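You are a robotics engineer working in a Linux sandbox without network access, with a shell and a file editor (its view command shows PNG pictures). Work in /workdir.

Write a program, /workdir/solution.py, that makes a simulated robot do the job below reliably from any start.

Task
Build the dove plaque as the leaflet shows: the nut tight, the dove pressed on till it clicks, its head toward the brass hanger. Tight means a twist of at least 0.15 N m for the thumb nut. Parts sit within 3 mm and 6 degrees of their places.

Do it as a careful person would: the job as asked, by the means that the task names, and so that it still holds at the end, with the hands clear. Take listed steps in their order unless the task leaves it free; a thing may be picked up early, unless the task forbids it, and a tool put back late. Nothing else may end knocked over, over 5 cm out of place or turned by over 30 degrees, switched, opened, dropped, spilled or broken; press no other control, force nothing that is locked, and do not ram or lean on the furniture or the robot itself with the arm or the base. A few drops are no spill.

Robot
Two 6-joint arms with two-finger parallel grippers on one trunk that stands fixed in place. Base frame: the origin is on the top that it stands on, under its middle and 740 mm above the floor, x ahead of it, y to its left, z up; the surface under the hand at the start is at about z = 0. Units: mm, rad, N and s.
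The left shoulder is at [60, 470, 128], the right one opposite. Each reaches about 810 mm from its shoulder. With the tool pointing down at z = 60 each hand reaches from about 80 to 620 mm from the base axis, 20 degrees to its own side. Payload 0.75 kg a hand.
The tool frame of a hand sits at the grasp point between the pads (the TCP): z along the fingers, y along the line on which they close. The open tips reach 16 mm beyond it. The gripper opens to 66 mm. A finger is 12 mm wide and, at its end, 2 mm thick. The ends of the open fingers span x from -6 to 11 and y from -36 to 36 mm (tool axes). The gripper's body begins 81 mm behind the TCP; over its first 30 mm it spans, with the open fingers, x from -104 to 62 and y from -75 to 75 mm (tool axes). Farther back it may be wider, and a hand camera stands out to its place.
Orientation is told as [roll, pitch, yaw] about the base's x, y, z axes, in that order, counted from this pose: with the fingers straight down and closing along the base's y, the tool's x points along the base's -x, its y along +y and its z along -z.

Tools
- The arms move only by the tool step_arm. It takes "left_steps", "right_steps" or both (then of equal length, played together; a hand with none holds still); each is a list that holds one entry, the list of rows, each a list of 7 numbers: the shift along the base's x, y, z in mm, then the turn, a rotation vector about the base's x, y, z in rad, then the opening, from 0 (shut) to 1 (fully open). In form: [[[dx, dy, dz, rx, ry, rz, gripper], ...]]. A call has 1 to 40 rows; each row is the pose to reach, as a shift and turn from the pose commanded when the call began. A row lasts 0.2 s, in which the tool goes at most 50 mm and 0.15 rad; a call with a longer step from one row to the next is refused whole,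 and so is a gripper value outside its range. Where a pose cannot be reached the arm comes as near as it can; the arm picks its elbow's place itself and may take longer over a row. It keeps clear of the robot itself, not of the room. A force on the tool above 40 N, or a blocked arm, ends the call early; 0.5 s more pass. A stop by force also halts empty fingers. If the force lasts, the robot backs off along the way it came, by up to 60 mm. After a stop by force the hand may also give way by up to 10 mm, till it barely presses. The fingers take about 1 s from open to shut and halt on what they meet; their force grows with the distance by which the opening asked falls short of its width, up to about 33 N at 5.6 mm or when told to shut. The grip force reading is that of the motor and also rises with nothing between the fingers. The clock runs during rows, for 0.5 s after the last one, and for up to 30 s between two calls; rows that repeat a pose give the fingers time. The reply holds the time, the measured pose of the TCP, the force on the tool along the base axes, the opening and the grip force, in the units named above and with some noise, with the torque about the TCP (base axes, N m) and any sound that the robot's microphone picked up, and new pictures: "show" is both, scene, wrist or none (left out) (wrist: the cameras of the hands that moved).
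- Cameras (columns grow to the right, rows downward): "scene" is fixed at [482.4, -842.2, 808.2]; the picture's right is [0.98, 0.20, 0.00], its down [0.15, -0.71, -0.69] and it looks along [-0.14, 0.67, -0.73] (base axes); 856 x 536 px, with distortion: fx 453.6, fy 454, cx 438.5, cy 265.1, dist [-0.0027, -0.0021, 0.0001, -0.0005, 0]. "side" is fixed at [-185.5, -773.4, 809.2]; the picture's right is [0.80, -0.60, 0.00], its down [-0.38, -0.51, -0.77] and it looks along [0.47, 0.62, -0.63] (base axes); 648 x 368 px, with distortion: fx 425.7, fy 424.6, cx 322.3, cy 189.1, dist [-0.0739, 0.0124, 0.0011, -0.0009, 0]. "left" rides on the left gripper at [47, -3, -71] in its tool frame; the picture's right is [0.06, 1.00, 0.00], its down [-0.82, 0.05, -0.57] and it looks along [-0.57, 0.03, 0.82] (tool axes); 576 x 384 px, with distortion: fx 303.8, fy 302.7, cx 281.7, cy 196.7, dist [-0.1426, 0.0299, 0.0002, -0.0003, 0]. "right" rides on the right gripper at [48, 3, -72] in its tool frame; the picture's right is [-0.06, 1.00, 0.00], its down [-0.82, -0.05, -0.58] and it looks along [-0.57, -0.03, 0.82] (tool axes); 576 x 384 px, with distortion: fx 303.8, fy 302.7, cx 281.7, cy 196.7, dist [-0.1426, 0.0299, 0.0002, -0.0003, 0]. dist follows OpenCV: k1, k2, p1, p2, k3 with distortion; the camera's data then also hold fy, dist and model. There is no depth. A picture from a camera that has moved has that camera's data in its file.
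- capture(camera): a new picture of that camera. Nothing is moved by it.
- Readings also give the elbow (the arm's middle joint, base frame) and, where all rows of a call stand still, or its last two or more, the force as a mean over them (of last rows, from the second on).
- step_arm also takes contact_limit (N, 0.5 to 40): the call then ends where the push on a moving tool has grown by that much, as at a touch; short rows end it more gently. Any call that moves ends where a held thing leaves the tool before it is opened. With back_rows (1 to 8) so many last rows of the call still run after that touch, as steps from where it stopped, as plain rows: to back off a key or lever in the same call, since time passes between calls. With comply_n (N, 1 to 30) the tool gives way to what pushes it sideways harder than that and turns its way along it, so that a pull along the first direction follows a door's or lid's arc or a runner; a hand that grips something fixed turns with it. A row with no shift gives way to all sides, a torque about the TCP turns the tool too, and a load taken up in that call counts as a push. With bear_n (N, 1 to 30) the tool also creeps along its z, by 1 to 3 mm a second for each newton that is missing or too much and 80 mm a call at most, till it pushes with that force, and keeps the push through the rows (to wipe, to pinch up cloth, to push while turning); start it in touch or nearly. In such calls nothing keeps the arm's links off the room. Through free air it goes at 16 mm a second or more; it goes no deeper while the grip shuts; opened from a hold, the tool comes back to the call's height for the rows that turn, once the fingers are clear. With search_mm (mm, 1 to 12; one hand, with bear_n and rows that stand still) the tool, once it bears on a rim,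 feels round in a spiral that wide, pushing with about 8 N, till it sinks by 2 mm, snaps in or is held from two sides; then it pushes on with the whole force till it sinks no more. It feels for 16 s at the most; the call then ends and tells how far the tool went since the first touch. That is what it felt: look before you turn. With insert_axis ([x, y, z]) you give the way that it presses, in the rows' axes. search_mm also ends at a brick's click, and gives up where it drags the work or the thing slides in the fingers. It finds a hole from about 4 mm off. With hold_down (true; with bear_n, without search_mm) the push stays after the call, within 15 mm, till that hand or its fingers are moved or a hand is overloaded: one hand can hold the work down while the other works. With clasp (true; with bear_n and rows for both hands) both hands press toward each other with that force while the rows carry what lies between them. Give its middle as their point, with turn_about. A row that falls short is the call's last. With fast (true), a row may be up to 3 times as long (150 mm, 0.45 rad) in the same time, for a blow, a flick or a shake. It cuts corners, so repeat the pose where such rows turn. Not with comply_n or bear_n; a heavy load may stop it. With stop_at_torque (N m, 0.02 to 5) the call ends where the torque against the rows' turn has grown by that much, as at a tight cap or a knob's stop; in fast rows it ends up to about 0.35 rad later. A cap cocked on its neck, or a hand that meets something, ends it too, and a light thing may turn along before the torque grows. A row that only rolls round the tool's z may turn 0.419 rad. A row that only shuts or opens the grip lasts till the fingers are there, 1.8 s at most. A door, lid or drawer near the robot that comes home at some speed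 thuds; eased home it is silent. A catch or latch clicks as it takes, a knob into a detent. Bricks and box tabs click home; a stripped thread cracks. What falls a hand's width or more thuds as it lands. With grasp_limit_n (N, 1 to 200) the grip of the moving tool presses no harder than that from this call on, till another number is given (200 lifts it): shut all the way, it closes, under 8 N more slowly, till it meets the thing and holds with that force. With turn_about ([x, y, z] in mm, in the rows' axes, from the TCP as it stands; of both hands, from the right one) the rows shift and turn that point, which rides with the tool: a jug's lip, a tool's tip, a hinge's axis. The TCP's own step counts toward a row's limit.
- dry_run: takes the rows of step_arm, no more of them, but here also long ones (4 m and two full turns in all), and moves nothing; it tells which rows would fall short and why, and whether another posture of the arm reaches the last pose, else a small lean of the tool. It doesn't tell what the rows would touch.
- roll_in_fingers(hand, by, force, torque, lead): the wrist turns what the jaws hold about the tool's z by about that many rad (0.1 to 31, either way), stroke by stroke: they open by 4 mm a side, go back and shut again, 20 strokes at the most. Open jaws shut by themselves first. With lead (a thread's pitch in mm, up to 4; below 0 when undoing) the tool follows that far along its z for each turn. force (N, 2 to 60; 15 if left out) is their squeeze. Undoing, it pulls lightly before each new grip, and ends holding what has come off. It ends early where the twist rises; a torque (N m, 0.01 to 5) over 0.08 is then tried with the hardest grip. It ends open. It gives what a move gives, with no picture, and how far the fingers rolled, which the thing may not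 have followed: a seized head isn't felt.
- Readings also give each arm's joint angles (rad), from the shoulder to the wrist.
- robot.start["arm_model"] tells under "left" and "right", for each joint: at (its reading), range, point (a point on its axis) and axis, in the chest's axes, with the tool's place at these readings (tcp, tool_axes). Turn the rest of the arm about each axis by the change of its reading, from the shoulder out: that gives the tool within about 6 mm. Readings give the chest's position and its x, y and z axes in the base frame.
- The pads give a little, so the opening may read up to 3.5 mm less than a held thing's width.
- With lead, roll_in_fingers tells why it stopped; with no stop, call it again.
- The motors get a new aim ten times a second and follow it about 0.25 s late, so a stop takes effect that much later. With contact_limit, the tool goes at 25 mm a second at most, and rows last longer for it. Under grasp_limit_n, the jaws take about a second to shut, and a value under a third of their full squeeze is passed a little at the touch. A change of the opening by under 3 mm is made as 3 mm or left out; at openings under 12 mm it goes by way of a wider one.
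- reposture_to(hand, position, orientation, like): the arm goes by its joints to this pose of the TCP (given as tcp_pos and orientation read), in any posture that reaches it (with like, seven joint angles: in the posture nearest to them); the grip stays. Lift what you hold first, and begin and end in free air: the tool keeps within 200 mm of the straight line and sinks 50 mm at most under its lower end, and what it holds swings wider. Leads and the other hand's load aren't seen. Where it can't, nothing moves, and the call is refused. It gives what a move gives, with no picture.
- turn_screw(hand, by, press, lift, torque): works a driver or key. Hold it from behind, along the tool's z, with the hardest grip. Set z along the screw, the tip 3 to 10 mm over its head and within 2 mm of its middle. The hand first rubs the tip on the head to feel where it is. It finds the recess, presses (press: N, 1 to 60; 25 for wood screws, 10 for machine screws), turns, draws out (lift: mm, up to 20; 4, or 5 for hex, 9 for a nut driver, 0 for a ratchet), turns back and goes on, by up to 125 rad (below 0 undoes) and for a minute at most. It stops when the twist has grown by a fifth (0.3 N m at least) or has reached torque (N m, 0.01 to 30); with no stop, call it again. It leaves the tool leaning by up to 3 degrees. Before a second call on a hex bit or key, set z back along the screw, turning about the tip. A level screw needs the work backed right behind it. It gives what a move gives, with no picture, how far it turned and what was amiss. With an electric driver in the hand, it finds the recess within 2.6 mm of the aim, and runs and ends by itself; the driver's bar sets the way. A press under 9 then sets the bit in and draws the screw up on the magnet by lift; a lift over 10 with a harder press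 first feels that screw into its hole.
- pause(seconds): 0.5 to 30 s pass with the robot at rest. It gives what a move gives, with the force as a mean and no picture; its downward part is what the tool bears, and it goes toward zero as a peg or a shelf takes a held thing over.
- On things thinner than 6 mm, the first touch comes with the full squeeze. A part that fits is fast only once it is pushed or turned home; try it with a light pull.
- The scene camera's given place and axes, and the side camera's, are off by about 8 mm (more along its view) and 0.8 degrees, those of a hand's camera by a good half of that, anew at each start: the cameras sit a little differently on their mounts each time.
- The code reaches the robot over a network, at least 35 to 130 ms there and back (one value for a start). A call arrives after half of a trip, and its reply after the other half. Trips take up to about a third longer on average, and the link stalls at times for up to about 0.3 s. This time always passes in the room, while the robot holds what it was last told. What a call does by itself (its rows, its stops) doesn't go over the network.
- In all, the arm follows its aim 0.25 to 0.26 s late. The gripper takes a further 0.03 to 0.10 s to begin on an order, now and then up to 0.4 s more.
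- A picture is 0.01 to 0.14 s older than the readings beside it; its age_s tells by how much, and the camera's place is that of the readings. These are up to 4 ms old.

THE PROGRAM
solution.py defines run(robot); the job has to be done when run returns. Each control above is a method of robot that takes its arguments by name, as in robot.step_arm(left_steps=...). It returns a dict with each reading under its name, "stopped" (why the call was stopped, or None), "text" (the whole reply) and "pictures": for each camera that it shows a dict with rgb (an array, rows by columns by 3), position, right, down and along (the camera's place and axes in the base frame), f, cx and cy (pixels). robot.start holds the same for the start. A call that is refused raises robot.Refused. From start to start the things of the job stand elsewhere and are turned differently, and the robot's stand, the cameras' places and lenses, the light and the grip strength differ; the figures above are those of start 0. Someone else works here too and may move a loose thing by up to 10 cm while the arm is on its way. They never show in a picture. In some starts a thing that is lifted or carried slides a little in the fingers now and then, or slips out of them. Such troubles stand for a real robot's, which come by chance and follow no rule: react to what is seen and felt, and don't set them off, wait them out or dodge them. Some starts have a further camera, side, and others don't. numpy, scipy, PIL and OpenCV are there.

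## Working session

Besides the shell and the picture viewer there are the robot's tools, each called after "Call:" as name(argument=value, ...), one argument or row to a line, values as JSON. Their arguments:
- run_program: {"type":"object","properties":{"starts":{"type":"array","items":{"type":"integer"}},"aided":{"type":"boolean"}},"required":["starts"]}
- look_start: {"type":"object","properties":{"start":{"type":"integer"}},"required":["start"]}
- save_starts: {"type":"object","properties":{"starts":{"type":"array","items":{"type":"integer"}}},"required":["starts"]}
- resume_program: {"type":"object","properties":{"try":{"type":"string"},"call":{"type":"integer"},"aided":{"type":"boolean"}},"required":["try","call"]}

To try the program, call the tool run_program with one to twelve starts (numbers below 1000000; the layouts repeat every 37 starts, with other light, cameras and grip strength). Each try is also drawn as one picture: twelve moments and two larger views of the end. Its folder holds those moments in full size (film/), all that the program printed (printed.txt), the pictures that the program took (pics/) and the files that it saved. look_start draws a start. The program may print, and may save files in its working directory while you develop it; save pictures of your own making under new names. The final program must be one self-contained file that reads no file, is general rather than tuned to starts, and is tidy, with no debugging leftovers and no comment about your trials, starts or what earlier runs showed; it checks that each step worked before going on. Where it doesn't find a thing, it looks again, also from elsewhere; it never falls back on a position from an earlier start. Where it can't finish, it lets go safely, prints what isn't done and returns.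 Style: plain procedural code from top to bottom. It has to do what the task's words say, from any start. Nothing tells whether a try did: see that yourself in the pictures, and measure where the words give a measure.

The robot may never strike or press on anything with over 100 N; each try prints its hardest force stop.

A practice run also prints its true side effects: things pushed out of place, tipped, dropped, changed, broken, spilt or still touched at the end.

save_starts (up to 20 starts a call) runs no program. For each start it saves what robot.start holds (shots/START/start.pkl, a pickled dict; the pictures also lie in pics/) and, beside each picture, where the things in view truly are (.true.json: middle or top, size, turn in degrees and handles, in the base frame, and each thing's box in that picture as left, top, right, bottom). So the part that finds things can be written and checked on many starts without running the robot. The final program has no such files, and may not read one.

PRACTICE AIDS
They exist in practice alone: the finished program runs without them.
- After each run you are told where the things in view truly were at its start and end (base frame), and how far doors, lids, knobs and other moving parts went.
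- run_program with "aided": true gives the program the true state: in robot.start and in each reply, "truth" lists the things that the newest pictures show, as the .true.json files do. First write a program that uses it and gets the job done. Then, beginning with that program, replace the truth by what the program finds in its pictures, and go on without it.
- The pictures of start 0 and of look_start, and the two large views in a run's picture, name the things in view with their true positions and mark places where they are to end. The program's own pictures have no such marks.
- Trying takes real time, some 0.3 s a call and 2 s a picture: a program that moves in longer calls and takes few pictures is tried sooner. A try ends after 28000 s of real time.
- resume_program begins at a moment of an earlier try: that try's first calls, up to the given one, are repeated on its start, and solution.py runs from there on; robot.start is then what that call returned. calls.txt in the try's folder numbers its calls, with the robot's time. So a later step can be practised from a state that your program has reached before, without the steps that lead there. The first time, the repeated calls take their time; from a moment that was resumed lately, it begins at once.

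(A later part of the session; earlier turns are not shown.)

```bash
cd /workdir && cat src/70_find.py src/80_hands.py
```

```text
# ---------------------------------------------------------------- finding the things

SURVEY_CENTRE, SURVEY_RADIUS = (300, 0), 700


def plate_scene(table, frame=np.eye(4)):
    """The plate at a pose, with what has been put on it."""
    return [(MODELS["plate"], frame)] + [(MODELS[thing.kind], frame @ thing.seat) for thing in table.fitted]


def fit_plate(shot, table, frame, spread, reaches, others=()):
    """Fits the plate by its own edges, and by those of the disc and the short rays once the disc hides its teeth."""
    scene = plate_scene(table, inv(shot.camera) @ frame)
    helpers = [number for number, thing in enumerate(table.fitted, 1)
               if thing.kind in ("disc", "short ray") and not still_to_fit(table, "disc")]
    return fit_thing(shot, scene + list(others), [0] + helpers, leash(spread), reaches, riders=range(len(scene)))


def stripes_agree(shot, frame):
    """Whether the stripes that should be white at this pose of the plate are paler than the others."""
    points = [[carry(flat(0, 0, k * SLOT_ANGLE), (r, 0, PLATE_TOP)) for r in range(63, 90, 3)] for k in range(12)]
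    pixels = project(shot.picture, carry(inv(shot.camera) @ frame, points))
    maps = colour_maps(shot)
    shown = 1 - sample(np.maximum(maps[FINGER], maps[BLUE]), pixels, outside=1) + 1e-6
    paleness = sample(shot.rgb[..., 2] / (shot.rgb[..., 0] + 5), pixels)
    return np.average(paleness[::2], weights=shown[::2]) >= np.average(paleness[1::2], weights=shown[1::2])


def see_plate(shot, table, radius=130, others=(), rough=False):
    """Fits the plate in a shot, searching round its last place if need be. Its yaw is told within a sixth of a turn."""
    spread = [30, 30, 30, 0.1, 0.1, 0.1] if rough else [10, 10, 3, 0.01, 0.01, 0.1]
    if not rough:
        fit = fit_plate(shot, table, table.plate, spread, (7, 5, 3, 1.5), others)
        if fit.share > 0.75 and fit.count > 60:
            return fit
    yaws = yaw_of(table.plate) + np.radians(np.arange(-15, 15, 3))
    for _, frame in search([shot], plate_scene(table), BLUE, PLATE_TOP, table.plate[:2, 3], radius, yaws, 2, (0, 12))[:3]:
        if not stripes_agree(shot, frame):
            frame = frame @ flat(0, 0, np.copysign(SLOT_ANGLE, yaw_of(inv(frame) @ table.plate)))
        fit = fit_plate(shot, table, frame, spread, (7, 7, 7, 5, 3, 1.5), others)
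        if fit.share > 0.7 and fit.count > 60:
            return fit
    return None


def watch_plate(shot, table, others=()):
    """Notes where a shot shows the plate; gives its pose with the height and tilt that the arm's errors lend it."""
    fit = see_plate(shot, table, others=others)
    if fit is None:
        raise Lost("the back plate is not where it was")
    print("  plate", shot.n, "share %.2f n %d" % (fit.share, fit.count), six(inv(table.plate) @ shot.camera @ fit.frame) * K6)  # DEV
    table.plate = levelled(shot.camera @ fit.frame)
    return shot.camera @ fit.frame


def plate_views(arm, table):
    """Looks at the plate from many sides; gives the readings and the fit of each view."""
    views = []
    for roll, distance, lean in ((-2.4, 260, 0), (-1.2, 380, 0.55), (0, 430, 0.55), (1.2, 380, 0.55), (2.9, 400, 1.1),
                                 (2.4, 240, 0), (0, 260, 0)):
        tool = view_pose(arm, table, table.plate[:3, 3], distance, roll, lean)
        if tool is not None:
            travel(arm, table, tool)
            shot = look(arm)
            fit = see_plate(shot, table, rough=True)
            if fit:
                table.plate = levelled(shot.camera @ fit.frame)
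                views.append((arm, shot.joints, fit))
    return views


def corrected(arm, values):
    """An arm's stand, joint errors and camera mount, changed by 17 numbers."""
    stand = pose(SHOULDER[arm.hand] + values[12:15], (*values[15:17], 0)) @ pose(-SHOULDER[arm.hand])
    return stand, values[:6], arm.mount @ from_six(values[6:12])


def calibrate(arms, table):
    """Finds how each arm's readings are off from views of the plate, which lies level on the table."""
    views = [view for arm in arms for view in plate_views(arm, table)]
    slack = np.diag([0.3 ** 2] * 3 + [0.0015 ** 2] * 3)
    weights = [np.linalg.cholesky(inv(0.5 * inv(fit.information + 1e-6 * np.eye(6)) + slack)).T for _, _, fit in views]
    own = [0.025, 0.015, 0.015, 0.04, 0.03, 0.04] + [0.8] * 3 + [0.006] * 3 + [4, 4, 3, 0.006, 0.006]
    spread = np.array(own + own + [50, 50, 0.2])

    def misses(scaled):
        values = scaled * spread
        plate = table.plate @ flat(*values[34:])
        changes = {arm.hand: corrected(arm, part) for arm, part in zip(arms, values[:34].reshape(2, 17))}
        result = [scaled]
        for (arm, joints, fit), weight in zip(views, weights):
            stand, errors, mount = changes[arm.hand]
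            result.append(weight @ six(inv(stand @ tool_pose(arm.hand, joints + errors) @ mount @ fit.frame) @ plate))
        return np.concatenate(result)

    solution = least_squares(misses, np.zeros(len(spread)))
    values = solution.x * spread
    print("calibration", len(views), "cost %.1f" % solution.cost, norm(solution.fun[37:].reshape(-1, 6), axis=1))  # DEV
    if solution.cost > 12 * len(views) or min(sum(view[0] is arm for view in views) for arm in arms) < 4:
        raise Mishap("the views of the plate do not agree")
    table.plate, table.calibrated = table.plate @ flat(*values[34:]), True
    for arm, part in zip(arms, values[:34].reshape(2, 17)):
        arm.stand, arm.errors, arm.mount = corrected(arm, part)
        take_readings(arm, arm.reply)


# For each kind of loose thing: how many there are, its tone, the height of its face and in how many turns it is sought.
KINDS = {"long ray": (6, GOLD, 10, 48), "short ray": (6, WHITE, 10, 40), "disc": (1, RED, 5, 1), "nut": (1, GOLD, 8, 1),
         "dove": (1, WHITE, 7, 40)}
LYING = leash([10, 10, 1, 0.005, 0.005, 0.2])


def best_views(shots, kind, frame):
    """The shots that show a place best, three at most."""
    outline = carry(frame, np.insert(MODELS[kind][0].corners, 2, 8, axis=1))
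    shown = [1 - sample(colour_maps(shot)[FINGER], project(shot.picture, carry(inv(shot.camera), outline))[None], 1).mean()
             for shot in shots]
    merit = np.array([share ** 3 * sharpness(shot, frame[:3, 3]) for shot, share in zip(shots, shown)])
    return [shots[index] for index in np.argsort(-merit)[:3] if merit[index] >= 0.3 * merit.max()]


def sightings(shots, kind, centre, radius, step):
    """Where things of a kind seem to lie on the table round a place, each with a merit of 1 at best."""
    count, tone, z, turns = KINDS[kind]
    yaws = np.arange(turns) * 2 * np.pi / turns
    found = []
    for score, frame in search(shots, [(MODELS[kind], np.eye(4))], tone, z, centre, radius, yaws, step, (3, 12))[:3 * count + 5]:
        fits = [fit_part(shot, [], kind, frame, LYING) for shot in best_views(shots, kind, frame)]
        found.append(Record(kind=kind, frame=max(fits, key=lambda fit: fit.count).frame,
                            merit=(score + np.mean([fit.share for fit in fits])) / 2))
    return found


def opened(mask, width):
    return cv2.morphologyEx(mask, cv2.MORPH_OPEN, cv2.getStructuringElement(cv2.MORPH_ELLIPSE, (width, width)))


def map_table(shots, table):
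    """Finds the table top's outline, and the leaflet as the largest thing that stands on it."""
    half, step = SURVEY_RADIUS // 4, 4
    corner = np.array(SURVEY_CENTRE) - half * step

    def largest(mask):
        patches = cv2.findContours(mask, cv2.RETR_EXTERNAL, cv2.CHAIN_APPROX_NONE)[0]
        if not patches:
            raise Mishap("the table top and the leaflet were not made out")
        return max(patches, key=cv2.contourArea)

    bare = opened((cv2.medianBlur(overhead(shots, TABLE, SURVEY_CENTRE, half, step, 0)[0], 3) > 0.4).astype(np.uint8), 5)
    hull = cv2.convexHull(largest(bare))
    table.outline = (hull * step + corner).astype(np.float32)
    covered = opened(cv2.fillConvexPoly(np.zeros_like(bare), hull, 1) & (1 - bare), 19)
    corners = cv2.boxPoints(cv2.minAreaRect(largest(covered))) * step + corner
    start, end = min(zip(corners, np.roll(corners, 1, axis=0)), key=lambda side: side[0][0] + side[1][0])
    table.leaflet = flat(*(start + end) / 2, np.arctan((start[0] - end[0]) / (end[1] - start[1])))
    table.leaflet_width = norm(end - start)


def still_to_fit(table, kind):
    return KINDS[kind][0] - sum(thing.kind == kind for thing in table.fitted)


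def list_loose(shots, table):
    """The likeliest sightings on the table top that do not overlap, no more of a kind than are still to be fitted."""
    found = [thing for kind in KINDS if still_to_fit(table, kind)
             for thing in sightings(shots, kind, SURVEY_CENTRE, SURVEY_RADIUS, 3)]
    built = [Record(kind="plate", frame=table.plate)]
    built += [Record(kind=thing.kind, frame=table.plate @ thing.seat) for thing in table.fitted]
    loose = []
    for thing in sorted(found, key=lambda thing: -thing.merit):
        footprint = circles(thing.kind, thing.frame)
        if (thing.merit > 0.62 and has_room(table, footprint, -10) and not in_the_way(loose + built, footprint, -7)
                and sum(other.kind == thing.kind for other in loose) < still_to_fit(table, thing.kind)):
            loose.append(thing)
    return loose


def look_round(arm, table):
    """Shots of the arm's side of the table from high by its own foot; each survey takes them from other places."""
    turn = 0.3 * np.sin(2.0 * table.surveys)
    views = [(bearing, 1.0) for bearing in (0.0, 0.55, 1.1, 1.6)] + [(bearing, 0.55) for bearing in (1.7, 0.9, 0.2)]
    shots = []
    arm.grip = 1.0
    for bearing, lean in views:
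        tool = polar(arm, inward(arm) * (bearing + turn), 275, 310) @ pose(turn=(0, -lean, 0)) @ DOWN @ flat(0, 0, 2.85)
        if can_take(arm, table, tool):
            travel(arm, table, tool)
            shots.append(look(arm))
    return shots


def survey(arms, table):
    """Looks over the whole table, up to three times, for the plate and for all that is still to be fitted."""
    shots = []
    for _ in range(3):
        shots += [shot for arm in arms for shot in look_round(arm, table)]
        table.surveys += 1
        places = search(shots, plate_scene(table), BLUE, PLATE_TOP, SURVEY_CENTRE, 400, [0], 4, (40, 70))
        if not places:
            continue
        table.plate = flat(*places[0][1][:2, 3], yaw_of(table.plate))
        if not table.calibrated:
            calibrate(arms, table)
            for shot in shots:
                shot.camera = true_tool(shot.arm, shot.joints) @ shot.arm.mount
        else:
            watch_plate(best_views(shots, "plate", table.plate)[0], table)
        map_table(shots, table)
        table.loose = list_loose(shots, table)
        print("survey", [(t.kind[:4], round(float(t.merit), 2)) for t in table.loose], six(table.leaflet))  # DEV
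        if len(table.loose) == sum(still_to_fit(table, kind) for kind in KINDS):
            return
    if table.outline is None:
        raise Mishap("the back plate was not found")


# ---------------------------------------------------------------- taking things and laying them down

FINGERTIPS = np.array([3.0, 0.0, 16.0])
ANY_TURN = [(turn, 0.0) for turn in np.arange(16) * np.pi / 8]
RAY_TURNS = [(turn, abs(turn)) for turn in (0, 0.14, -0.14, 0.4, -0.4, 0.7, -0.7)]
# How each kind is taken: where the fingertips go, in its axes; how wide it is there; how wide the
# fingers open for it; and the turns of the hand about the upright, each with what speaks against it.
GRIPS = {
    "long ray": Record(spot=(47, 0, 2), width=18.5, opening=35, turns=RAY_TURNS),
    "short ray": Record(spot=(34, 0, 2), width=15.5, opening=32, turns=RAY_TURNS),
    "disc": Record(spot=(0, 0, 6.5), width=38, opening=56, turns=ANY_TURN),
    "nut": Record(spot=(0, 0, 2), width=27.5, opening=44, turns=ANY_TURN),
    "dove": Record(spot=(-2, 0, 6.3), width=22, opening=38, turns=[(0, 0.0), (np.pi, 0.0)]),
    "plate": Record(spot=(0, 0, 26), width=6, opening=34, turns=ANY_TURN),
}


def upright_grasp(kind):
    return pose(GRIPS[kind].spot) @ DOWN @ pose(-FINGERTIPS)


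def grasps(kind):
    """The tool poses in which a thing can be taken, in its axes, each with what speaks against it."""
    grip = GRIPS[kind]
    for turn, cost in grip.turns:
        for pitch in (0, 0.15, -0.15, 0.3, -0.3, 0.5, -0.5, 0.7, -0.7):
            for sideways in (0, 0.15, -0.15, 0.3, -0.3) if grip.turns is not ANY_TURN else (0,):
                rise = 5 * abs(np.sin(pitch)) + (grip.opening / 2 - 2) * abs(np.sin(sideways))
                upright = raised(pose(grip.spot, (0, 0, turn)), rise) @ DOWN
                yield (cost + (1 + abs(pitch) + 2 * abs(sideways)) * bool(pitch or sideways),
                       upright @ pose(turn=(sideways, 0, 0)) @ pose(turn=(0, pitch, 0)) @ pose(-FINGERTIPS))


def finger_circles(tool, opening):
    """The footprint of the open fingers' ends."""
    return np.c_[carry(tool, [(3, side * (opening / 2 + 1), 10) for side in (1, -1)])[:, :2], (7, 7)]


def plan_grasp(arms, table, thing, suits=lambda arm, grasp: True):
    """The best arm and grasp for a thing among those that suit its purpose; None if there is none."""
    others = [other for other in table.loose if other is not thing]
    choices = []
    for cost, grasp in grasps(thing.kind):
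        tool = thing.frame @ grasp
        for arm in arms:
            if reach_of(arm, tool) < 760 and can_take(arm, table, tool, 0.02) and suits(arm, grasp):
                crowded = len(in_the_way(others, finger_circles(tool, GRIPS[thing.kind].opening), 0))
                effort = reach_of(arm, tool) / 2000 + abs(aim(arm, tool)[5]) / 30
                choices.append((cost + effort + 0.5 * crowded, arm, grasp))
    for _, arm, grasp in sorted(choices, key=lambda choice: choice[0]):
        if clears_itself(arm, table, thing.frame @ grasp):
            return arm, grasp
    return None


def see_thing(shot, table, thing):
    """Finds a loose thing in a close shot, where it lay or near by."""
    fit = fit_part(shot, [], thing.kind, thing.frame, LYING, (10, 6, 3, 1.5))
    print("  see", thing.kind, shot.n, "share %.2f n %d" % (fit.share, fit.count), six(inv(thing.frame) @ fit.frame) * K6)  # DEV
    if fit.share > 0.7 and fit.count > 25:
        thing.frame = fit.frame
        return
    others = [other for other in table.loose if other is not thing]
    found = [seen for seen in sightings([shot], thing.kind, thing.frame[:2, 3], 130, 2)
             if seen.merit > 0.7 and not in_the_way(others, circles(thing.kind, seen.frame), -7)]
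    if not found:
        raise Lost(f"the {thing.kind} is not where it was")
    thing.frame = max(found, key=lambda seen: seen.merit).frame


def shoulder_to(arm, height, point):
    """The tool's pose if the shoulder alone turned till a point in tool axes is at that height."""
    joints = arm.joints.copy()
    for _ in range(3):
        place = true_tool(arm, joints) @ pose(point)
        joints[1] += (place[2, 3] - height) / reach_of(arm, place)
    return true_tool(arm, joints)


def reach_down(arm, tool):
    """Goes down to a pose: straight at first, and after the joints have settled by the shoulder alone."""
    move_joints(arm, [aim(arm, tool) - (0, 20 / reach_of(arm, tool), 0, 0, 0, 0)])
    for _ in range(3):
        if apart(shoulder_to(arm, tool[2, 3], (0, 0, 0)), tool) > 1.8:
            hover(arm, tool, 20)
    left = lower(arm, arm.tool[2, 3] - tool[2, 3], 6)
    print("  down", arm.tool[:3, 3] - tool[:3, 3])  # DEV
    if left > 2.5 or apart(arm.tool, tool) > 5:
        raise Mishap("the fingers did not get down round the thing")


def is_holding(arm):
    return arm.held is not None and arm.gap > GRIPS[arm.held.kind].width / 2


def close_on(arm, thing, grasp):
    """Lowers the open fingers round a thing and shuts them, which draws it into their middle."""
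    grip = GRIPS[thing.kind]
    reach_down(arm, thing.frame @ grasp)
    set_grip(arm, 0)
    print("  gap", arm.gap, arm.tool[:3, 3] - (thing.frame @ grasp)[:3, 3])  # DEV
    if abs(arm.gap - grip.width + 0.5) > 3:
        raise Mishap(f"the fingers did not shut on the {thing.kind}")
    spot = inv(arm.tool) @ thing.frame @ pose(grip.spot)
    upright = pose(spot[:3, 3] * (1, 0, 1), (0, np.arctan2(-spot[0, 2], -spot[2, 2]), 0)) @ DOWN
    turn = yaw_of(inv(upright) @ spot)
    turn = turn if grip.turns is ANY_TURN else np.pi * round(turn / np.pi)
    arm.held, arm.hold = thing, upright @ flat(0, 0, turn) @ inv(pose(grip.spot))


def see_held(arm, shot, scene):
    """Measures how the thing sits in the fingers, where it may have swivelled or slid; the scene lies behind it."""
    kind = arm.held.kind
    spot = pose(GRIPS[kind].spot) @ pose((0, 0, 4))
    if MODELS[kind][0].tone == GOLD:
        shot = recoloured(shot, yellowness(shot))

    def fitted(slide, sag, swivel, spread):
        frame = arm.tool @ arm.hold @ spot @ pose((slide, 0, -sag), (0, swivel, 0)) @ inv(spot)
        return fit_part(shot, scene, kind, frame, leash(spread, spot[:3, 3]), (16, 12, 6, 3, 2))

    play = 0.01 if kind == "nut" else 0.06
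    fit = first = fitted(0, 0, 0, [3, 1, 0.2, 0.01, play, 0.06])
    if fit.share < 0.75:
        other = max((fitted(slide, sag, swivel * play, [3, 1, 1.5, 0.01, play, 0.06])
                     for slide, sag in ((0, 0), (0, 4), (6, 1), (-6, 1)) for swivel in (0, 2, -2, 4.5, -4.5)),
                    key=lambda fit: fit.share)
        fit = other if other.share > fit.share + 0.12 else fit
    print("  held", shot.n, "share %.2f %.2f n %d" % (first.share, fit.share, fit.count), six(inv(arm.tool @ arm.hold @ spot) @ fit.frame @ spot) * K6, arm.gap)  # DEV
    if fit.share < 0.45:
        raise Mishap(f"the {kind} has shifted in the fingers")
    arm.hold = inv(arm.tool) @ fit.frame


def pick(arm, table, thing, grasp):
    """Looks at a loose thing from above and takes it."""
    planned = thing.frame
    arm.grip = 1.0
    travel(arm, table, thing.frame @ grasp, above=80)
    see_thing(look(arm), table, thing)
    if GRIPS[thing.kind].turns is ANY_TURN:
        thing.frame = thing.frame @ flat(0, 0, yaw_of(inv(thing.frame) @ planned))
    if apart(thing.frame, planned) > 20 or not can_take(arm, table, thing.frame @ grasp):
        raise Mishap(f"the {thing.kind} lies otherwise than was thought")
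    arm.grip = GRIPS[thing.kind].opening / 66
    close_on(arm, thing, grasp)


def held_height(arm):
    return carry(arm.tool @ arm.hold, GRIPS[arm.held.kind].spot * np.array([1, 1, 0]))[2]


def let_go(arm, wider=10.0):
    """Opens the fingers a little and draws them off upward."""
    set_grip(arm, arm.gap + wider)
    arm.held = None
    move_joints(arm, line(arm, arm.joints, (0, 0, 25)), step=12)


def lay_down(arm, place):
    """Lowers the held thing onto the table at a place and lets it go."""
    move(arm, raised(place @ inv(arm.hold), 4), step=12)
    lower(arm, held_height(arm), 6)
    arm.held.frame = levelled(arm.tool @ arm.hold)
    let_go(arm)


def free_place(arm, table):
    """A place on the table for the held thing from where it is easily taken again."""
    thing = arm.held
    taken = [other for other in table.loose if other is not thing]
    taken += [Record(kind="plaque", frame=frame) for frame in (table.plate, table.bench)]
    spot = pose(GRIPS[thing.kind].spot * np.array([1, 1, 0]))
    places = [polar(arm, inward(arm) * bearing, reach, 0) @ flat(0, 0, turn) @ inv(spot)
              for bearing in np.arange(-0.4, 1.9, 0.12) for reach in range(230, 540, 35)
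              for turn in np.linspace(-2.4, 2.4, 7)]
    now = arm.tool @ arm.hold
    places.sort(key=lambda place: apart(place, now) + 20 * abs(yaw_of(inv(now) @ place)))
    for gap in (30, 15):
        for place in places:
            footprint = circles(thing.kind, place)
            if (not in_the_way(taken, footprint, gap) and has_room(table, footprint, 2.5 * gap)
                    and can_take(arm, table, place @ inv(arm.hold), 0.1) and norm((place @ spot)[:2, 3]) > 175):
                return place
    raise Mishap(f"there is no room for the {thing.kind}")


def put_aside(arm, table):
    place = free_place(arm, table)
    print("  aside", arm.held.kind, six(place))  # DEV
    travel(arm, table, place @ inv(arm.hold), above=20)
    lay_down(arm, place)


def take(arms, table, thing, suits=lambda arm, grasp: True):
    """Takes a loose thing as well as it can be had; gives the arm that holds it."""
    plan = plan_grasp(arms, table, thing, suits)
    if plan is None:
        raise Mishap(f"the {thing.kind} cannot be reached")
    print("take", thing.kind, plan[0].hand, six(thing.frame), "tilt %.2f" % tilt_of(plan[1]), "call", plan[0].robot.calls)  # DEV
    pick(plan[0], table, thing, plan[1])
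    return plan[0]
```

```bash
cd /workdir && cat src/85_rays.py src/95_run.py dev/log.py dev/exp8.py
```

```text
# ---------------------------------------------------------------- the plate and its rays

RAYS = ("long ray", "short ray")
TIPPED = pose((61.5, 0, 0), (0, 0.19, 0)) @ pose((-60.5, 0, 0))


def slot_seat(number):
    """Where a ray lies on the plate. The even slots are marked white, the odd ones gold."""
    return flat(0, 0, number * SLOT_ANGLE) @ pose((SLOT_END + 0.7, 0, PLATE_TOP))


def empty_slots(table, kind):
    filled = [thing.slot for thing in table.fitted if thing.kind == kind]
    return [number for number in range(kind == "long ray", 12, 2) if number not in filled]


def slots_in_reach(arm, table, plate, kind, spare=0.0):
    return {number for number in empty_slots(table, kind)
            if can_take(arm, table, raised(plate @ slot_seat(number) @ upright_grasp(kind), 8), spare)}


def nearer_arm(arms, thing):
    return min(arms, key=lambda arm: reach_of(arm, thing.frame @ pose(GRIPS[thing.kind].spot)))


def serves(arms, table, plate, kind, spare=0.0):
    """Whether, with the plate in this pose, there is a slot for each ray of a kind in reach of the arm nearer to it."""
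    slots = [slots_in_reach(arm, table, plate, kind, spare) for arm in arms]
    owners = [nearer_arm(arms, thing) for thing in table.loose if thing.kind == kind]
    return (len(slots[0] | slots[1]) == len(empty_slots(table, kind))
            and all(len(own) >= owners.count(arm) for arm, own in zip(arms, slots)))


def choose_bench(arms, table):
    """A pose for the plate between the two arms in which all its rays can be fitted."""
    def cost(plate):
        crowd = len(in_the_way(table.loose, circles("plaque", plate), 12))
        stretch = max(reach_of(arm, plate) for arm in arms)
        return crowd + stretch / 5 + 2 * abs(yaw_of(inv(table.plate) @ plate))

    plates = sorted((flat(x, y, yaw_of(table.plate) + turn) for x in range(200, 290, 10) for y in range(-30, 31, 10)
                     for turn in np.radians(np.arange(-30, 30, 5))), key=cost)
    for kinds, spare in ((RAYS, 0.13), (RAYS, 0.06), (RAYS[:1] if still_to_fit(table, RAYS[0]) else RAYS[1:], 0.03)):
        for plate in plates:
            if has_room(table, circles("plaque", plate), 5) and all(serves(arms, table, plate, kind, spare) for kind in kinds):
                return plate
    raise Mishap("there is no place where the arms reach all the slots")


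def move_plate(arms, table):
    """Takes the plate by its bolt to the bench: over the loose parts while it is empty, else along the table."""
    plate = Record(kind="plate", frame=table.plate)
    plan = plan_grasp(arms, table, plate, lambda arm, grasp: can_take(arm, table, table.bench @ grasp, 0.02)
                      and abs(aim(arm, table.bench @ grasp)[5] - aim(arm, table.plate @ grasp)[5]) < 2)
    if plan is None:
        raise Mishap("the back plate cannot be reached")
    arm, grasp = plan
    print("move plate", arm.hand, six(table.plate), six(table.bench), "tilt %.2f" % tilt_of(grasp), "call", arm.robot.calls)  # DEV
    arm.grip = GRIPS["plate"].opening / 66
    travel(arm, table, plate.frame @ grasp, above=70)
    seen = watch_plate(look(arm), table)
    if apart(seen, plate.frame) > 15:
        raise Mishap("the back plate lies otherwise than was thought")
    plate.frame = seen
    close_on(arm, plate, grasp)
    lift = 0 if table.fitted else 32
    way = six(inv(table.plate) @ table.bench)
    stops = [table.plate @ from_six(way * share) for share in np.linspace(0, 1, int(norm(way[:2]) / 40) + 2)]
    move(arm, *[raised(stop, lift) @ inv(arm.hold) for stop in stops], step=6 if table.fitted else 15)
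    lay_down(arm, table.bench)
    table.plate = plate.frame
    travel(arm, table, plate.frame @ grasp, above=70)
    watch_plate(look(arm), table)


def see_both(arm, table):
    """Measures the plate and the held thing in one shot; gives the plate's pose."""
    if not is_holding(arm):
        raise Lost(f"the {arm.held.kind} has slipped out of the fingers")
    shot = look(arm)
    plate = watch_plate(shot, table, [(MODELS[arm.held.kind], inv(arm.mount) @ arm.hold)])
    see_held(arm, shot, [(model, inv(shot.camera) @ plate @ seat) for model, seat in plate_scene(table)])
    return plate


def held_from(arm, goal):
    """How the held thing lies in the axes of a pose that it is to take."""
    return six(inv(goal) @ arm.tool @ arm.hold)


def line_up(arm, entry, slack):
    """Settles the arm till sinking would take the held thing to its entry; tells whether it had been near that before."""
    misses = []
    for _ in range(6):
        misses.append(six(inv(entry) @ shoulder_to(arm, entry[2, 3], arm.hold[:3, 3]) @ arm.hold))
        print("  miss", misses[-1] * K6, "height %.1f" % held_from(arm, entry)[2])  # DEV
        if (abs(misses[-1][:2]) < slack).all() and norm(misses[-1][3:]) < 0.025:
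            break
        hover(arm, entry @ inv(arm.hold), 11)
    return norm(misses[0][:2]) < 6


def enter_slot(arm, table, seat):
    """Dips the held ray's dovetail into its slot, wagging it a little where it lands on the teeth; gives the plate's pose."""
    entry = seat @ pose((0.9, 0, TEETH_TOP - PLATE_TOP), (0, -0.03, 0))
    travel(arm, table, table.plate @ entry @ inv(arm.hold), above=16)
    for _ in range(8):
        hover(arm, table.plate @ entry @ inv(arm.hold), 11)
        plate = see_both(arm, table)
        tool = plate @ entry @ inv(arm.hold)
        if not can_take(arm, table, tool) or tilt_of(arm.hold) > 0.15:
            raise Mishap(f"the {arm.held.kind} cannot be put in as it is held")
        if apart(tool, arm.tool) > 12:
            travel(arm, table, tool, above=16)
        elif line_up(arm, plate @ entry, (0.7, 0.6)):
            if lower(arm, held_from(arm, plate @ entry)[2] + 3.5, 1.5) > 1:
                print("  poked", held_from(arm, plate @ seat) * K6)  # DEV
                turn_wrist(arm, [(0, 0, wag) for wag in (0.025, 0.05, 0, -0.025, -0.05, 0, 0.02, 0)])
            print("  dipped", held_from(arm, plate @ seat) * K6)  # DEV
            plate = see_both(arm, table)
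            print("  seen", held_from(arm, plate @ seat) * K6, truth_near(arm.tool @ arm.hold))  # DEV
            if held_from(arm, plate @ entry)[2] < -1.8:
                return plate
            sink(arm, -14)
    raise Mishap(f"the {arm.held.kind} did not go into its slot")


def push_home(arm, seat, beyond):
    """Pushes the held ray down and against its slot's end, since a long ray that lies farther out tips over the rim."""
    push = (held_from(arm, seat)[0] + beyond) / HAND_LENGTH
    turn_wrist(arm, [(0, push / 2, 0), (0, push, 0)])
    print("  pushed", held_from(arm, seat) * K6)  # DEV
    farthest = min(held_from(arm, seat)[0], -0.7)
    lower(arm, held_from(arm, seat)[2] + 0.5, 3)
    for _ in range(4):
        print("  sunk", held_from(arm, seat) * K6)  # DEV
        if held_from(arm, seat)[0] > farthest + 1.3 - beyond:
            turn_wrist(arm, [(0, 0.003, 0.01), (0, 0.006, -0.01), (0, 0.008, 0)])
    lower(arm, held_from(arm, seat)[2], 1.5)


def check_ray(arm, table, thing, number):
    """Looks whether a ray lies flat in its slot, and notes it as fitted if so."""
    arm.grip = 1.0
    move_joints(arm, line(arm, arm.joints, (0, 0, TRAVEL_HEIGHT - arm.tool[2, 3])))
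    shot, seat = look(arm), slot_seat(number)
    plate = watch_plate(shot, table, [(MODELS[thing.kind], inv(shot.camera) @ table.plate @ seat)])
    level, tipped = (fit_part(shot, plate_scene(table, inv(shot.camera) @ plate), thing.kind, plate @ seat @ tip,
                              leash([2, 1, 0.3, 0.005, 0.005, 0.04])) for tip in (np.eye(4), TIPPED))
    off = six(inv(plate @ seat) @ level.frame)
    print("  CHECK", shot.n, "share %.2f tipped %.2f" % (level.share, tipped.share), off * K6, truth_near(level.frame))  # DEV
    thing.frame = max(level, tipped, key=lambda fit: fit.share).frame
    if level.share < max(0.6, tipped.share) or norm(off[:3]) > 2.5:
        raise Mishap(f"the {thing.kind} does not lie flat in its slot")
    thing.seat, thing.slot = inv(plate) @ level.frame, number
    table.loose.remove(thing)
    table.fitted.append(thing)


def fit_ray(arms, table, kind):
    """Does the next thing toward fitting the rays of a kind: clears the bench, brings the plate there or fits a ray."""
    rays = [thing for thing in table.loose if thing.kind == kind]
    if not rays:
        raise Lost(f"a {kind} is missing")
    ready = serves(arms, table, table.plate, kind, 0.02) and has_room(table, circles("plaque", table.plate), 0)
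    if ready and (table.fitted or serves(arms, table, table.plate, RAYS[1], 0.04)):
        table.bench = table.plate
    else:
        table.bench = choose_bench(arms, table)
    crowd = in_the_way(table.loose, circles("plaque", table.bench), 0 if table.bench is table.plate else 12)
    if crowd:
        put_aside(take(arms, table, crowd[0]), table)
    elif table.bench is not table.plate:
        move_plate(arms, table)
    else:
        owners = [nearer_arm(arms, thing) for thing in rays]
        arm = min(owners, key=owners.count)
        thing = rays[owners.index(arm)]
        take([arm], table, thing)
        if tilt_of(arm.hold) > 0.1:
            put_aside(arm, table)
            return
        shared = slots_in_reach(arm.other, table, table.plate, kind, 0.02)
        number = min(slots_in_reach(arm, table, table.plate, kind, 0.02),
                     key=lambda number: (number in shared, reach_of(arm, table.plate @ slot_seat(number))))
        print(" slot", number, "reach %.0f" % reach_of(arm, table.plate @ slot_seat(number) @ upright_grasp(kind)))  # DEV
        push_home(arm, enter_slot(arm, table, slot_seat(number)) @ slot_seat(number), 2.5 if kind == "long ray" else 0.7)
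        print("  home", held_from(arm, see_both(arm, table) @ slot_seat(number)) * K6, truth_near(arm.tool @ arm.hold))  # DEV
        let_go(arm, 8)
        check_ray(arm, table, thing, number)


# ---------------------------------------------------------------- the job

STEPS = {"long ray": fit_ray, "short ray": fit_ray}
MISHAPS_IN_A_ROW = 3


def free_hands(arms, table):
    """Lays down what the hands hold and lifts them clear."""
    for arm in arms:
        if is_holding(arm) and arm.held.kind == "plate":
            lay_down(arm, levelled(arm.tool @ arm.hold))
        elif is_holding(arm):
            put_aside(arm, table)
        elif arm.held is not None or arm.grip == 0:
            table.known = table.known and arm.held is None
            let_go(arm)


def build(arms, table):
    for kind, step in STEPS.items():
        mishaps = 0
        while still_to_fit(table, kind):
            checkpoint(arms, table)  # DEV
            before = len(table.fitted)
            try:
                free_hands(arms, table)
                if not table.known:
                    survey(arms, table)
                    table.known = True
                step(arms, table, kind)
            except Mishap as mishap:
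                print("MISHAP", mishap, "call", arms[0].robot.calls)  # DEV
                mishaps += 1
                table.known = table.known and not isinstance(mishap, Lost)
                if mishaps > MISHAPS_IN_A_ROW:
                    raise Unfinished(mishap)
            if len(table.fitted) > before:
                mishaps = 0


def run(robot):
    robot = Spy(robot)  # DEV
    arms = [new_arm(robot, hand) for hand in HANDS]
    arms[0].other, arms[1].other = arms[1], arms[0]
    table = Record(plate=np.eye(4), bench=np.eye(4), loose=[], fitted=[], outline=None, leaflet=None, surveys=0,
                   known=False, calibrated=False)
    finish(arms, table)


def finish(arms, table):
    try:
        build(arms, table)
    except Unfinished as reason:
        print("Not done:", reason)
    for arm in arms:
        park(arm, table)

import pickle, os, time
np.set_printoptions(precision=2,suppress=True,linewidth=200)
DEV=Record(n=0,truth={},robot=None)
class Spy:
    def __init__(s,robot):
        s.r=robot;s.start=robot.start;s.Refused=robot.Refused;s.note(robot.start);s.calls=0
        with open('calls.pkl','wb') as o: pickle.dump(('start',{},{k:v for k,v in s.start.items() if k not in('pictures','truth')}),o)
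    def note(s,reply):
        if 'truth' in reply and reply.get('pictures'): DEV.truth=reply['truth']
    def __getattr__(s,name):
        def f(**kw):
            r=getattr(s.r,name)(**kw);s.calls+=1;s.note(r)
            with open('calls.pkl','ab') as o: pickle.dump((name,kw,{k:v for k,v in r.items() if k not in('pictures','truth')}),o)
            if r.get('stopped'): print('  [call',s.calls,name,'STOPPED:',r['stopped'],']')
            return r
        return f
_make_shot=make_shot
def make_shot(arm,picture):
    s=_make_shot(arm,picture);s.n=DEV.n;DEV.n+=1
    d=dict(vars(s));d.pop('rgb');d.pop('fingers');d.pop('arm');d['hand']=arm.hand;d['hold']=getattr(arm,'hold',None);d['held']=arm.held and arm.held.kind;t=getattr(DEV,'table',None);d['plate']=t and t.plate;d['fitted']=t and [(x.kind,x.seat) for x in t.fitted];p=dict(picture);p['rgb']=cv2.imencode('.png',p['rgb'])[1];d['picture']=p
    d['mount']=arm.mount;d['truth']=DEV.truth;d['tag']=getattr(DEV,'tag',None);d['call']=getattr(arm.robot,'calls',0)
    pickle.dump(d,open(f'shot{s.n:03d}.pkl','wb'))
    return s
def true_pose(t):
    x,y,z=t['centre'];a=np.radians(t['yaw']);n=t['name']
    if n=='back plate': return flat(x,y,a+np.pi/2)@pose((-22,0,0))
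    if n=='long ray': return flat(x,y,a)@pose((-53.5,0,0))
    if n=='short ray': return flat(x,y,a)@pose((-37.5,0,0))
    if n=='wooden dove': return flat(x,y,a+np.pi/2)@pose((2.3,0,0))
    return flat(x,y,a)
KIND={'back plate':'plate','long ray':'long ray','short ray':'short ray','clamp disc':'disc','thumb nut':'nut','wooden dove':'dove'}

_print=print
def print(*a):
    with open('log.txt','a') as o: _print(*a,file=o)

K6=np.array([1,1,1,1e3,1e3,1e3])
import sys,io,glob,types
class _P(pickle.Pickler):
    def persistent_id(s,o): return 'robot' if isinstance(o,Spy) else 'Record' if o is Record else None
def checkpoint(arms,table):
    DEV.table=table;c=arms[0].robot.calls
    with open(f'ck{c:04d}.pkl','wb') as f: _P(f).dump((arms,table,DEV.n))
    print('CK',c,len(table.fitted),'t',max(a.reply['clock'] for a in arms))
_run=run
def run(robot):
    if robot.start.get('clock',1)==0: return _run(robot)
    robot=Spy(robot)
    class U(pickle.Unpickler):
        def persistent_load(s,p): return robot if p=='robot' else Record
    arms,table,DEV.n=U(io.BytesIO(RESUME[1])).load();robot.calls=RESUME[0];DEV.table=table
    finish(arms,table)
def truth_near(frame,x=40):
    T=DEV.truth
    if not T: return ''
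    p=carry(frame,(x,0,0));t=min(T,key=lambda t:norm(np.array(t['centre'])-p));o=f"TRUE {t['name'][:5]} z {t['centre'][2]} tilt {t.get('tilt')}"
    for b in T:
        if b['name']=='back plate': o+=' r %.1f'%norm(np.array(t['centre'][:2])-true_pose(b)[:2,3])
    return o
_send=send
def send(arm,commands,**o):
    a=(arm.joints.copy(),arm.lead.copy());_send(arm,commands,**o)
    with open('sends.pkl','ab') as f: pickle.dump((sys._getframe(1).f_code.co_name,sys._getframe(2).f_code.co_name,arm.hand,arm.robot.calls,*a,arm.joints.copy(),arm.lead.copy(),arm.ways.copy()),f)

def brief(r,h):
    f=lambda v,d=0:' '.join(f'{x:.{d}f}' for x in v)
    print('   t%.0f'%r['clock'],'p',f(r[h+'_tcp_pos'],1),'| q',f(read_joints(r,h),3),'| F',f(r[h+'_contact_force']),'| M',f(r[h+'_moment'],2),'| g',r[h+'_finger_gap'])
    for l in r['text'].split('\n'):
        if not l.startswith(('clock','left_','right_','chest')): print('     >',l)
    print('     keys',[k for k in r if not k.startswith(('clock','left_','right_','chest','text','stopped','pictures','truth'))])
def tr(arm):
    s=look(arm);print('   shot',s.n,[(t['name'][:6],t['centre'],t['yaw'],t['tilt'],t['foot_top_z']) for t in DEV.truth if t['centre'][2]>10 and 'ray' not in t['name']])
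def over_bolt(arm,table,entry,back):
    view=table.plate@entry@inv(arm.hold)@pose((-back,0,0))
    travel(arm,table,view,above=16);hover(arm,view,11)
    plate=see_both(arm,table);line_up(arm,plate@entry,(0.5,0.5));tr(arm);return plate
def seek(arm,n,mm):
    take_readings(arm,arm.robot.step_arm(**as_rows(arm,[arm.joints+arm.lead]*3),bear_n=n,search_mm=mm));brief(arm.reply,arm.hand)
    arm.ways=np.zeros(6);arm.lead=trail(arm,arm.joints,arm.ways)
def entry_for(arm,table,roll):
    return flat(0,0,heading(arm,table.plate[:3,3])-roll-yaw_of(table.plate)+yaw_of(DOWN@arm.hold),BOLT_TOP)
def get(arms,table,kind):
    thing=[t for t in table.loose if t.kind==kind][0]
    while True:
        arm=take(arms,table,thing)
        if tilt_of(arm.hold)<.1: return arm,thing
        put_aside(arm,table)
def build(arms,table):
    if not table.known:
        survey(arms,table);table.known=True;table.bench=choose_bench(arms,table)
        for t in in_the_way(table.loose,circles('plaque',table.bench),0): put_aside(take(arms,table,t),table)
        move_plate(arms,table)
    checkpoint(arms,table)
    if still_to_fit(table,'disc'):
        arm,thing=get(arms,table,'disc');entry=entry_for(arm,table,inward(arm)*1.57)
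        plate=over_bolt(arm,table,entry,65)
        print('left',lower(arm,held_from(arm,plate@entry)[2]+3,1.5));tr(arm)
        seek(arm,5,5);tr(arm);print('off',held_from(arm,plate@entry)*K6)
        let_go(arm);tr(arm);thing.seat=pose((0,0,TEETH_TOP));table.loose.remove(thing);table.fitted.append(thing)
    checkpoint(arms,table)
    if still_to_fit(table,'nut'):
        GRIPS['nut'].spot=(0,0,2);FINGERTIPS[0]=0.5
        arm,thing=get(arms,table,'nut');FINGERTIPS[0]=3;entry=entry_for(arm,table,0)
        plate=over_bolt(arm,table,entry,0)
        print('left',lower(arm,held_from(arm,plate@entry)[2]+3,1.5));tr(arm)
        seek(arm,5,3);tr(arm);print('off',held_from(arm,plate@entry)*K6)
        for by in (6.28,12.56,31,31,31,31,31):
            take_readings(arm,arm.robot.roll_in_fingers(hand=arm.hand,by=by,lead=1.0,torque=0.25));brief(arm.reply,arm.hand);tr(arm)
            if 'twist' in arm.reply['text']: break
        arm.grip=.6;arm.held=None;move_joints(arm,line(arm,arm.joints,(0,0,50)));tr(arm)
        thing.seat=pose((0,0,TEETH_TOP+18));table.loose.remove(thing);table.fitted.append(thing)
    checkpoint(arms,table)
```

```bash
cd /workdir && ls runs | tail -8 && cat tmp/cl.py && grep -n -E "STOPPED|MISHAP|take|aside|move plate" runs/017_*10*/log.txt
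```

```text
015_start0
015_start1
015_start7
016_start0
016_start1
016_start7
017_start10
017_start7
exec(open('/workdir/tmp/devlib.py').read())
# cl.py RUN a b : calls
C=calls(sys.argv[1])
for i in range(int(sys.argv[2]),min(len(C),int(sys.argv[3])+1)):
    n,kw,r=C[i];h=kw.get('hand') or kw.get('camera') or [k[:-6] for k in kw if k.endswith('_steps')][0]
    if h+'_tcp_pos' not in r: print(i,n,h);continue
    f=lambda v,d=0:' '.join(f'{x:.{d}f}' for x in v)
    print(i,n[:4],h[0],len(kw.get(h+'_steps',[[]])[0]),'t%.0f'%r['clock'],'p',f(r[h+'_tcp_pos'],1),'| q',f(read_joints(r,h),2),'| F',f(r[h+'_contact_force']),'| M',f(r[h+'_moment'],2),'| g',r[h+'_finger_gap'],(r['stopped'] or '')[:60])
3:take long ray left [301.15 102.03  -0.04   0.     0.     0.38] tilt 0.00 call 62
7:  aside long ray [256.79 197.46   0.     0.     0.     2.84]
8:  [call 77 step_arm STOPPED: stopped in row 1 (left hand): the force on the tool passed its limit at 41 N (the readings are from after the stop); the commanded pose is now the measured one ]
```

```bash
cd /workdir && python3 tmp/cl.py 017_start10 62 77; cat runs/017_start10/log.txt | cut -c1-220; sed -n 1,200p runs/017_start7/log.txt | cut -c1-260 | sed -n 12,50p
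```

```text
calibration 14 cost 18.3 [0.66 1.67 1.38 1.82 0.93 0.67 1.67 0.97 1.88 1.84 1.25 0.49 0.85 0.91]
survey [('long', 0.95), ('nut', 0.95), ('shor', 0.94), ('shor', 0.93), ('shor', 0.93), ('dove', 0.92), ('long', 0.91), ('shor', 0.88), ('shor', 0.88), ('long', 0.87), ('shor', 0.87), ('long', 0.87), ('long', 0.86), ('dis
take long ray left [301.15 102.03  -0.04   0.     0.     0.38] tilt 0.00 call 62
  see long ray 30 share 1.00 n 128 [-0.84  0.44  1.21 -0.08 -2.1  -3.87]
  down [ 1.38 -0.99 -0.32]
  gap 18.5 [ 0.7  -0.46 -1.9 ]
  aside long ray [256.79 197.46   0.     0.     0.     2.84]
  [call 77 step_arm STOPPED: stopped in row 1 (left hand): the force on the tool passed its limit at 41 N (the readings are from after the stop); the commanded pose is now the measured one ]
  aside short ray [144.65 179.16   0.    -0.    -0.    -3.  ]
move plate right [ 412.06 -119.23    0.      0.      0.      0.05] [220.     0.     0.     0.     0.    -0.22] tilt 0.00 call 85
  plate 32 share 1.00 n 1028 [-0.04 -0.13  0.11  2.2   0.4   0.67]
  down [ 0.5  -0.94 -3.43]
  gap 4.9 [ 0.19 -0.66 -3.67]
  plate 33 share 1.00 n 920 [ 0.08  0.25 -0.1   1.07  1.08 -3.08]
CK 100 0 t 214.0
take disc right [ 369.73 -548.      0.91   -0.     -0.      0.01] tilt 0.00 call 100
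  see disc 34 share 0.93 n 238 [ 1.   -0.34  3.24 -1.13 -7.   -2.44]
  down [0.61 0.36 0.24]
  gap 35.7 [ 0.51  0.35 -0.06]
  plate 35 share 0.97 n 120 [ 0.07  0.15 -0.48  2.18 -0.41  2.26]
  held 35 share 0.63 0.85 n 163 [ -0.85   0.08  -1.14   3.13 -10.34   4.58] 35.7
  miss [ 65.5    0.27  -0.01   3.23 -11.47   5.17] height 12.7
  miss [ 0.46  0.55 -0.    5.12 -0.98  1.6 ] height 11.0
  miss [ 0.34  0.98 -0.    5.33  0.79  1.32] height 12.0
  miss [ 1.36  1.36 -0.    4.6   0.68  1.08] height 12.8
  miss [ 1.26  0.79 -0.    3.95 -0.16  3.23] height 12.5
  miss [ 0.63  0.47 -0.   -0.21 -0.77  3.16] height 12.6
   shot 36 [('back p', [238.0, 0.0, 31.0], -103.0, 0, [0.0, 61.0]), ('clamp ', [220.0, 5.0, 79.0], 94.0, 2, [68.0, 90.0])]
left 0.4451036908483985
   shot 37 [('back p', [239.0, 0.0, 31.0], -103.0, 0, [0.0, 61.0]), ('clamp ', [218.0, 5.0, 65.0], 94.0, 1, [54.0, 75.0])]
   t277 p 223.3 5.8 41.0 | q 1.201 0.608 1.303 0.104 1.234 1.627 | F -3 15 14 | M -0.47 -0.02 -0.03 | g 35.7
     > right joints allow a turn about the tool's z of: [1.396, -4.538]
     > the right tool went since the first touch: [3.4, 5.1, -4.2]
     keys ["right joints allow a turn about the tool's z of", 'the right tool went since the first touch']
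   shot 38 [('back p', [241.0, 6.0, 31.0], -103.0, 0, [0.0, 61.0]), ('clamp ', [221.0, 11.0, 26.0], 94.0, 0, [17.0, 35.0])]
off [ -0.21   7.34 -44.99   9.37  15.85  16.03]
   shot 39 [('back p', [245.0, 2.0, 31.0], -103.0, 0, [0.0, 61.0]), ('clamp ', [224.0, 6.0, 26.0], 95.0, 0, [17.0, 35.0])]
CK 125 1 t 279.8
take nut right [ 415.53 -335.15    0.02    0.     -0.     -0.01] tilt 0.00 call 125
  see nut 40 share 0.96 n 69 [-0.17  0.64  0.18 -0.06 -0.02 13.42]
  down [ 5.19 -5.26 -1.34]Traceback (most recent call last):
  File "/workdir/tmp/cl.py", line 3, in <module>
    C=calls(sys.argv[1])
  File "<string>", line 61, in calls
FileNotFoundError: [Errno 2] No such file or directory: '017_start10/calls.pkl'
```

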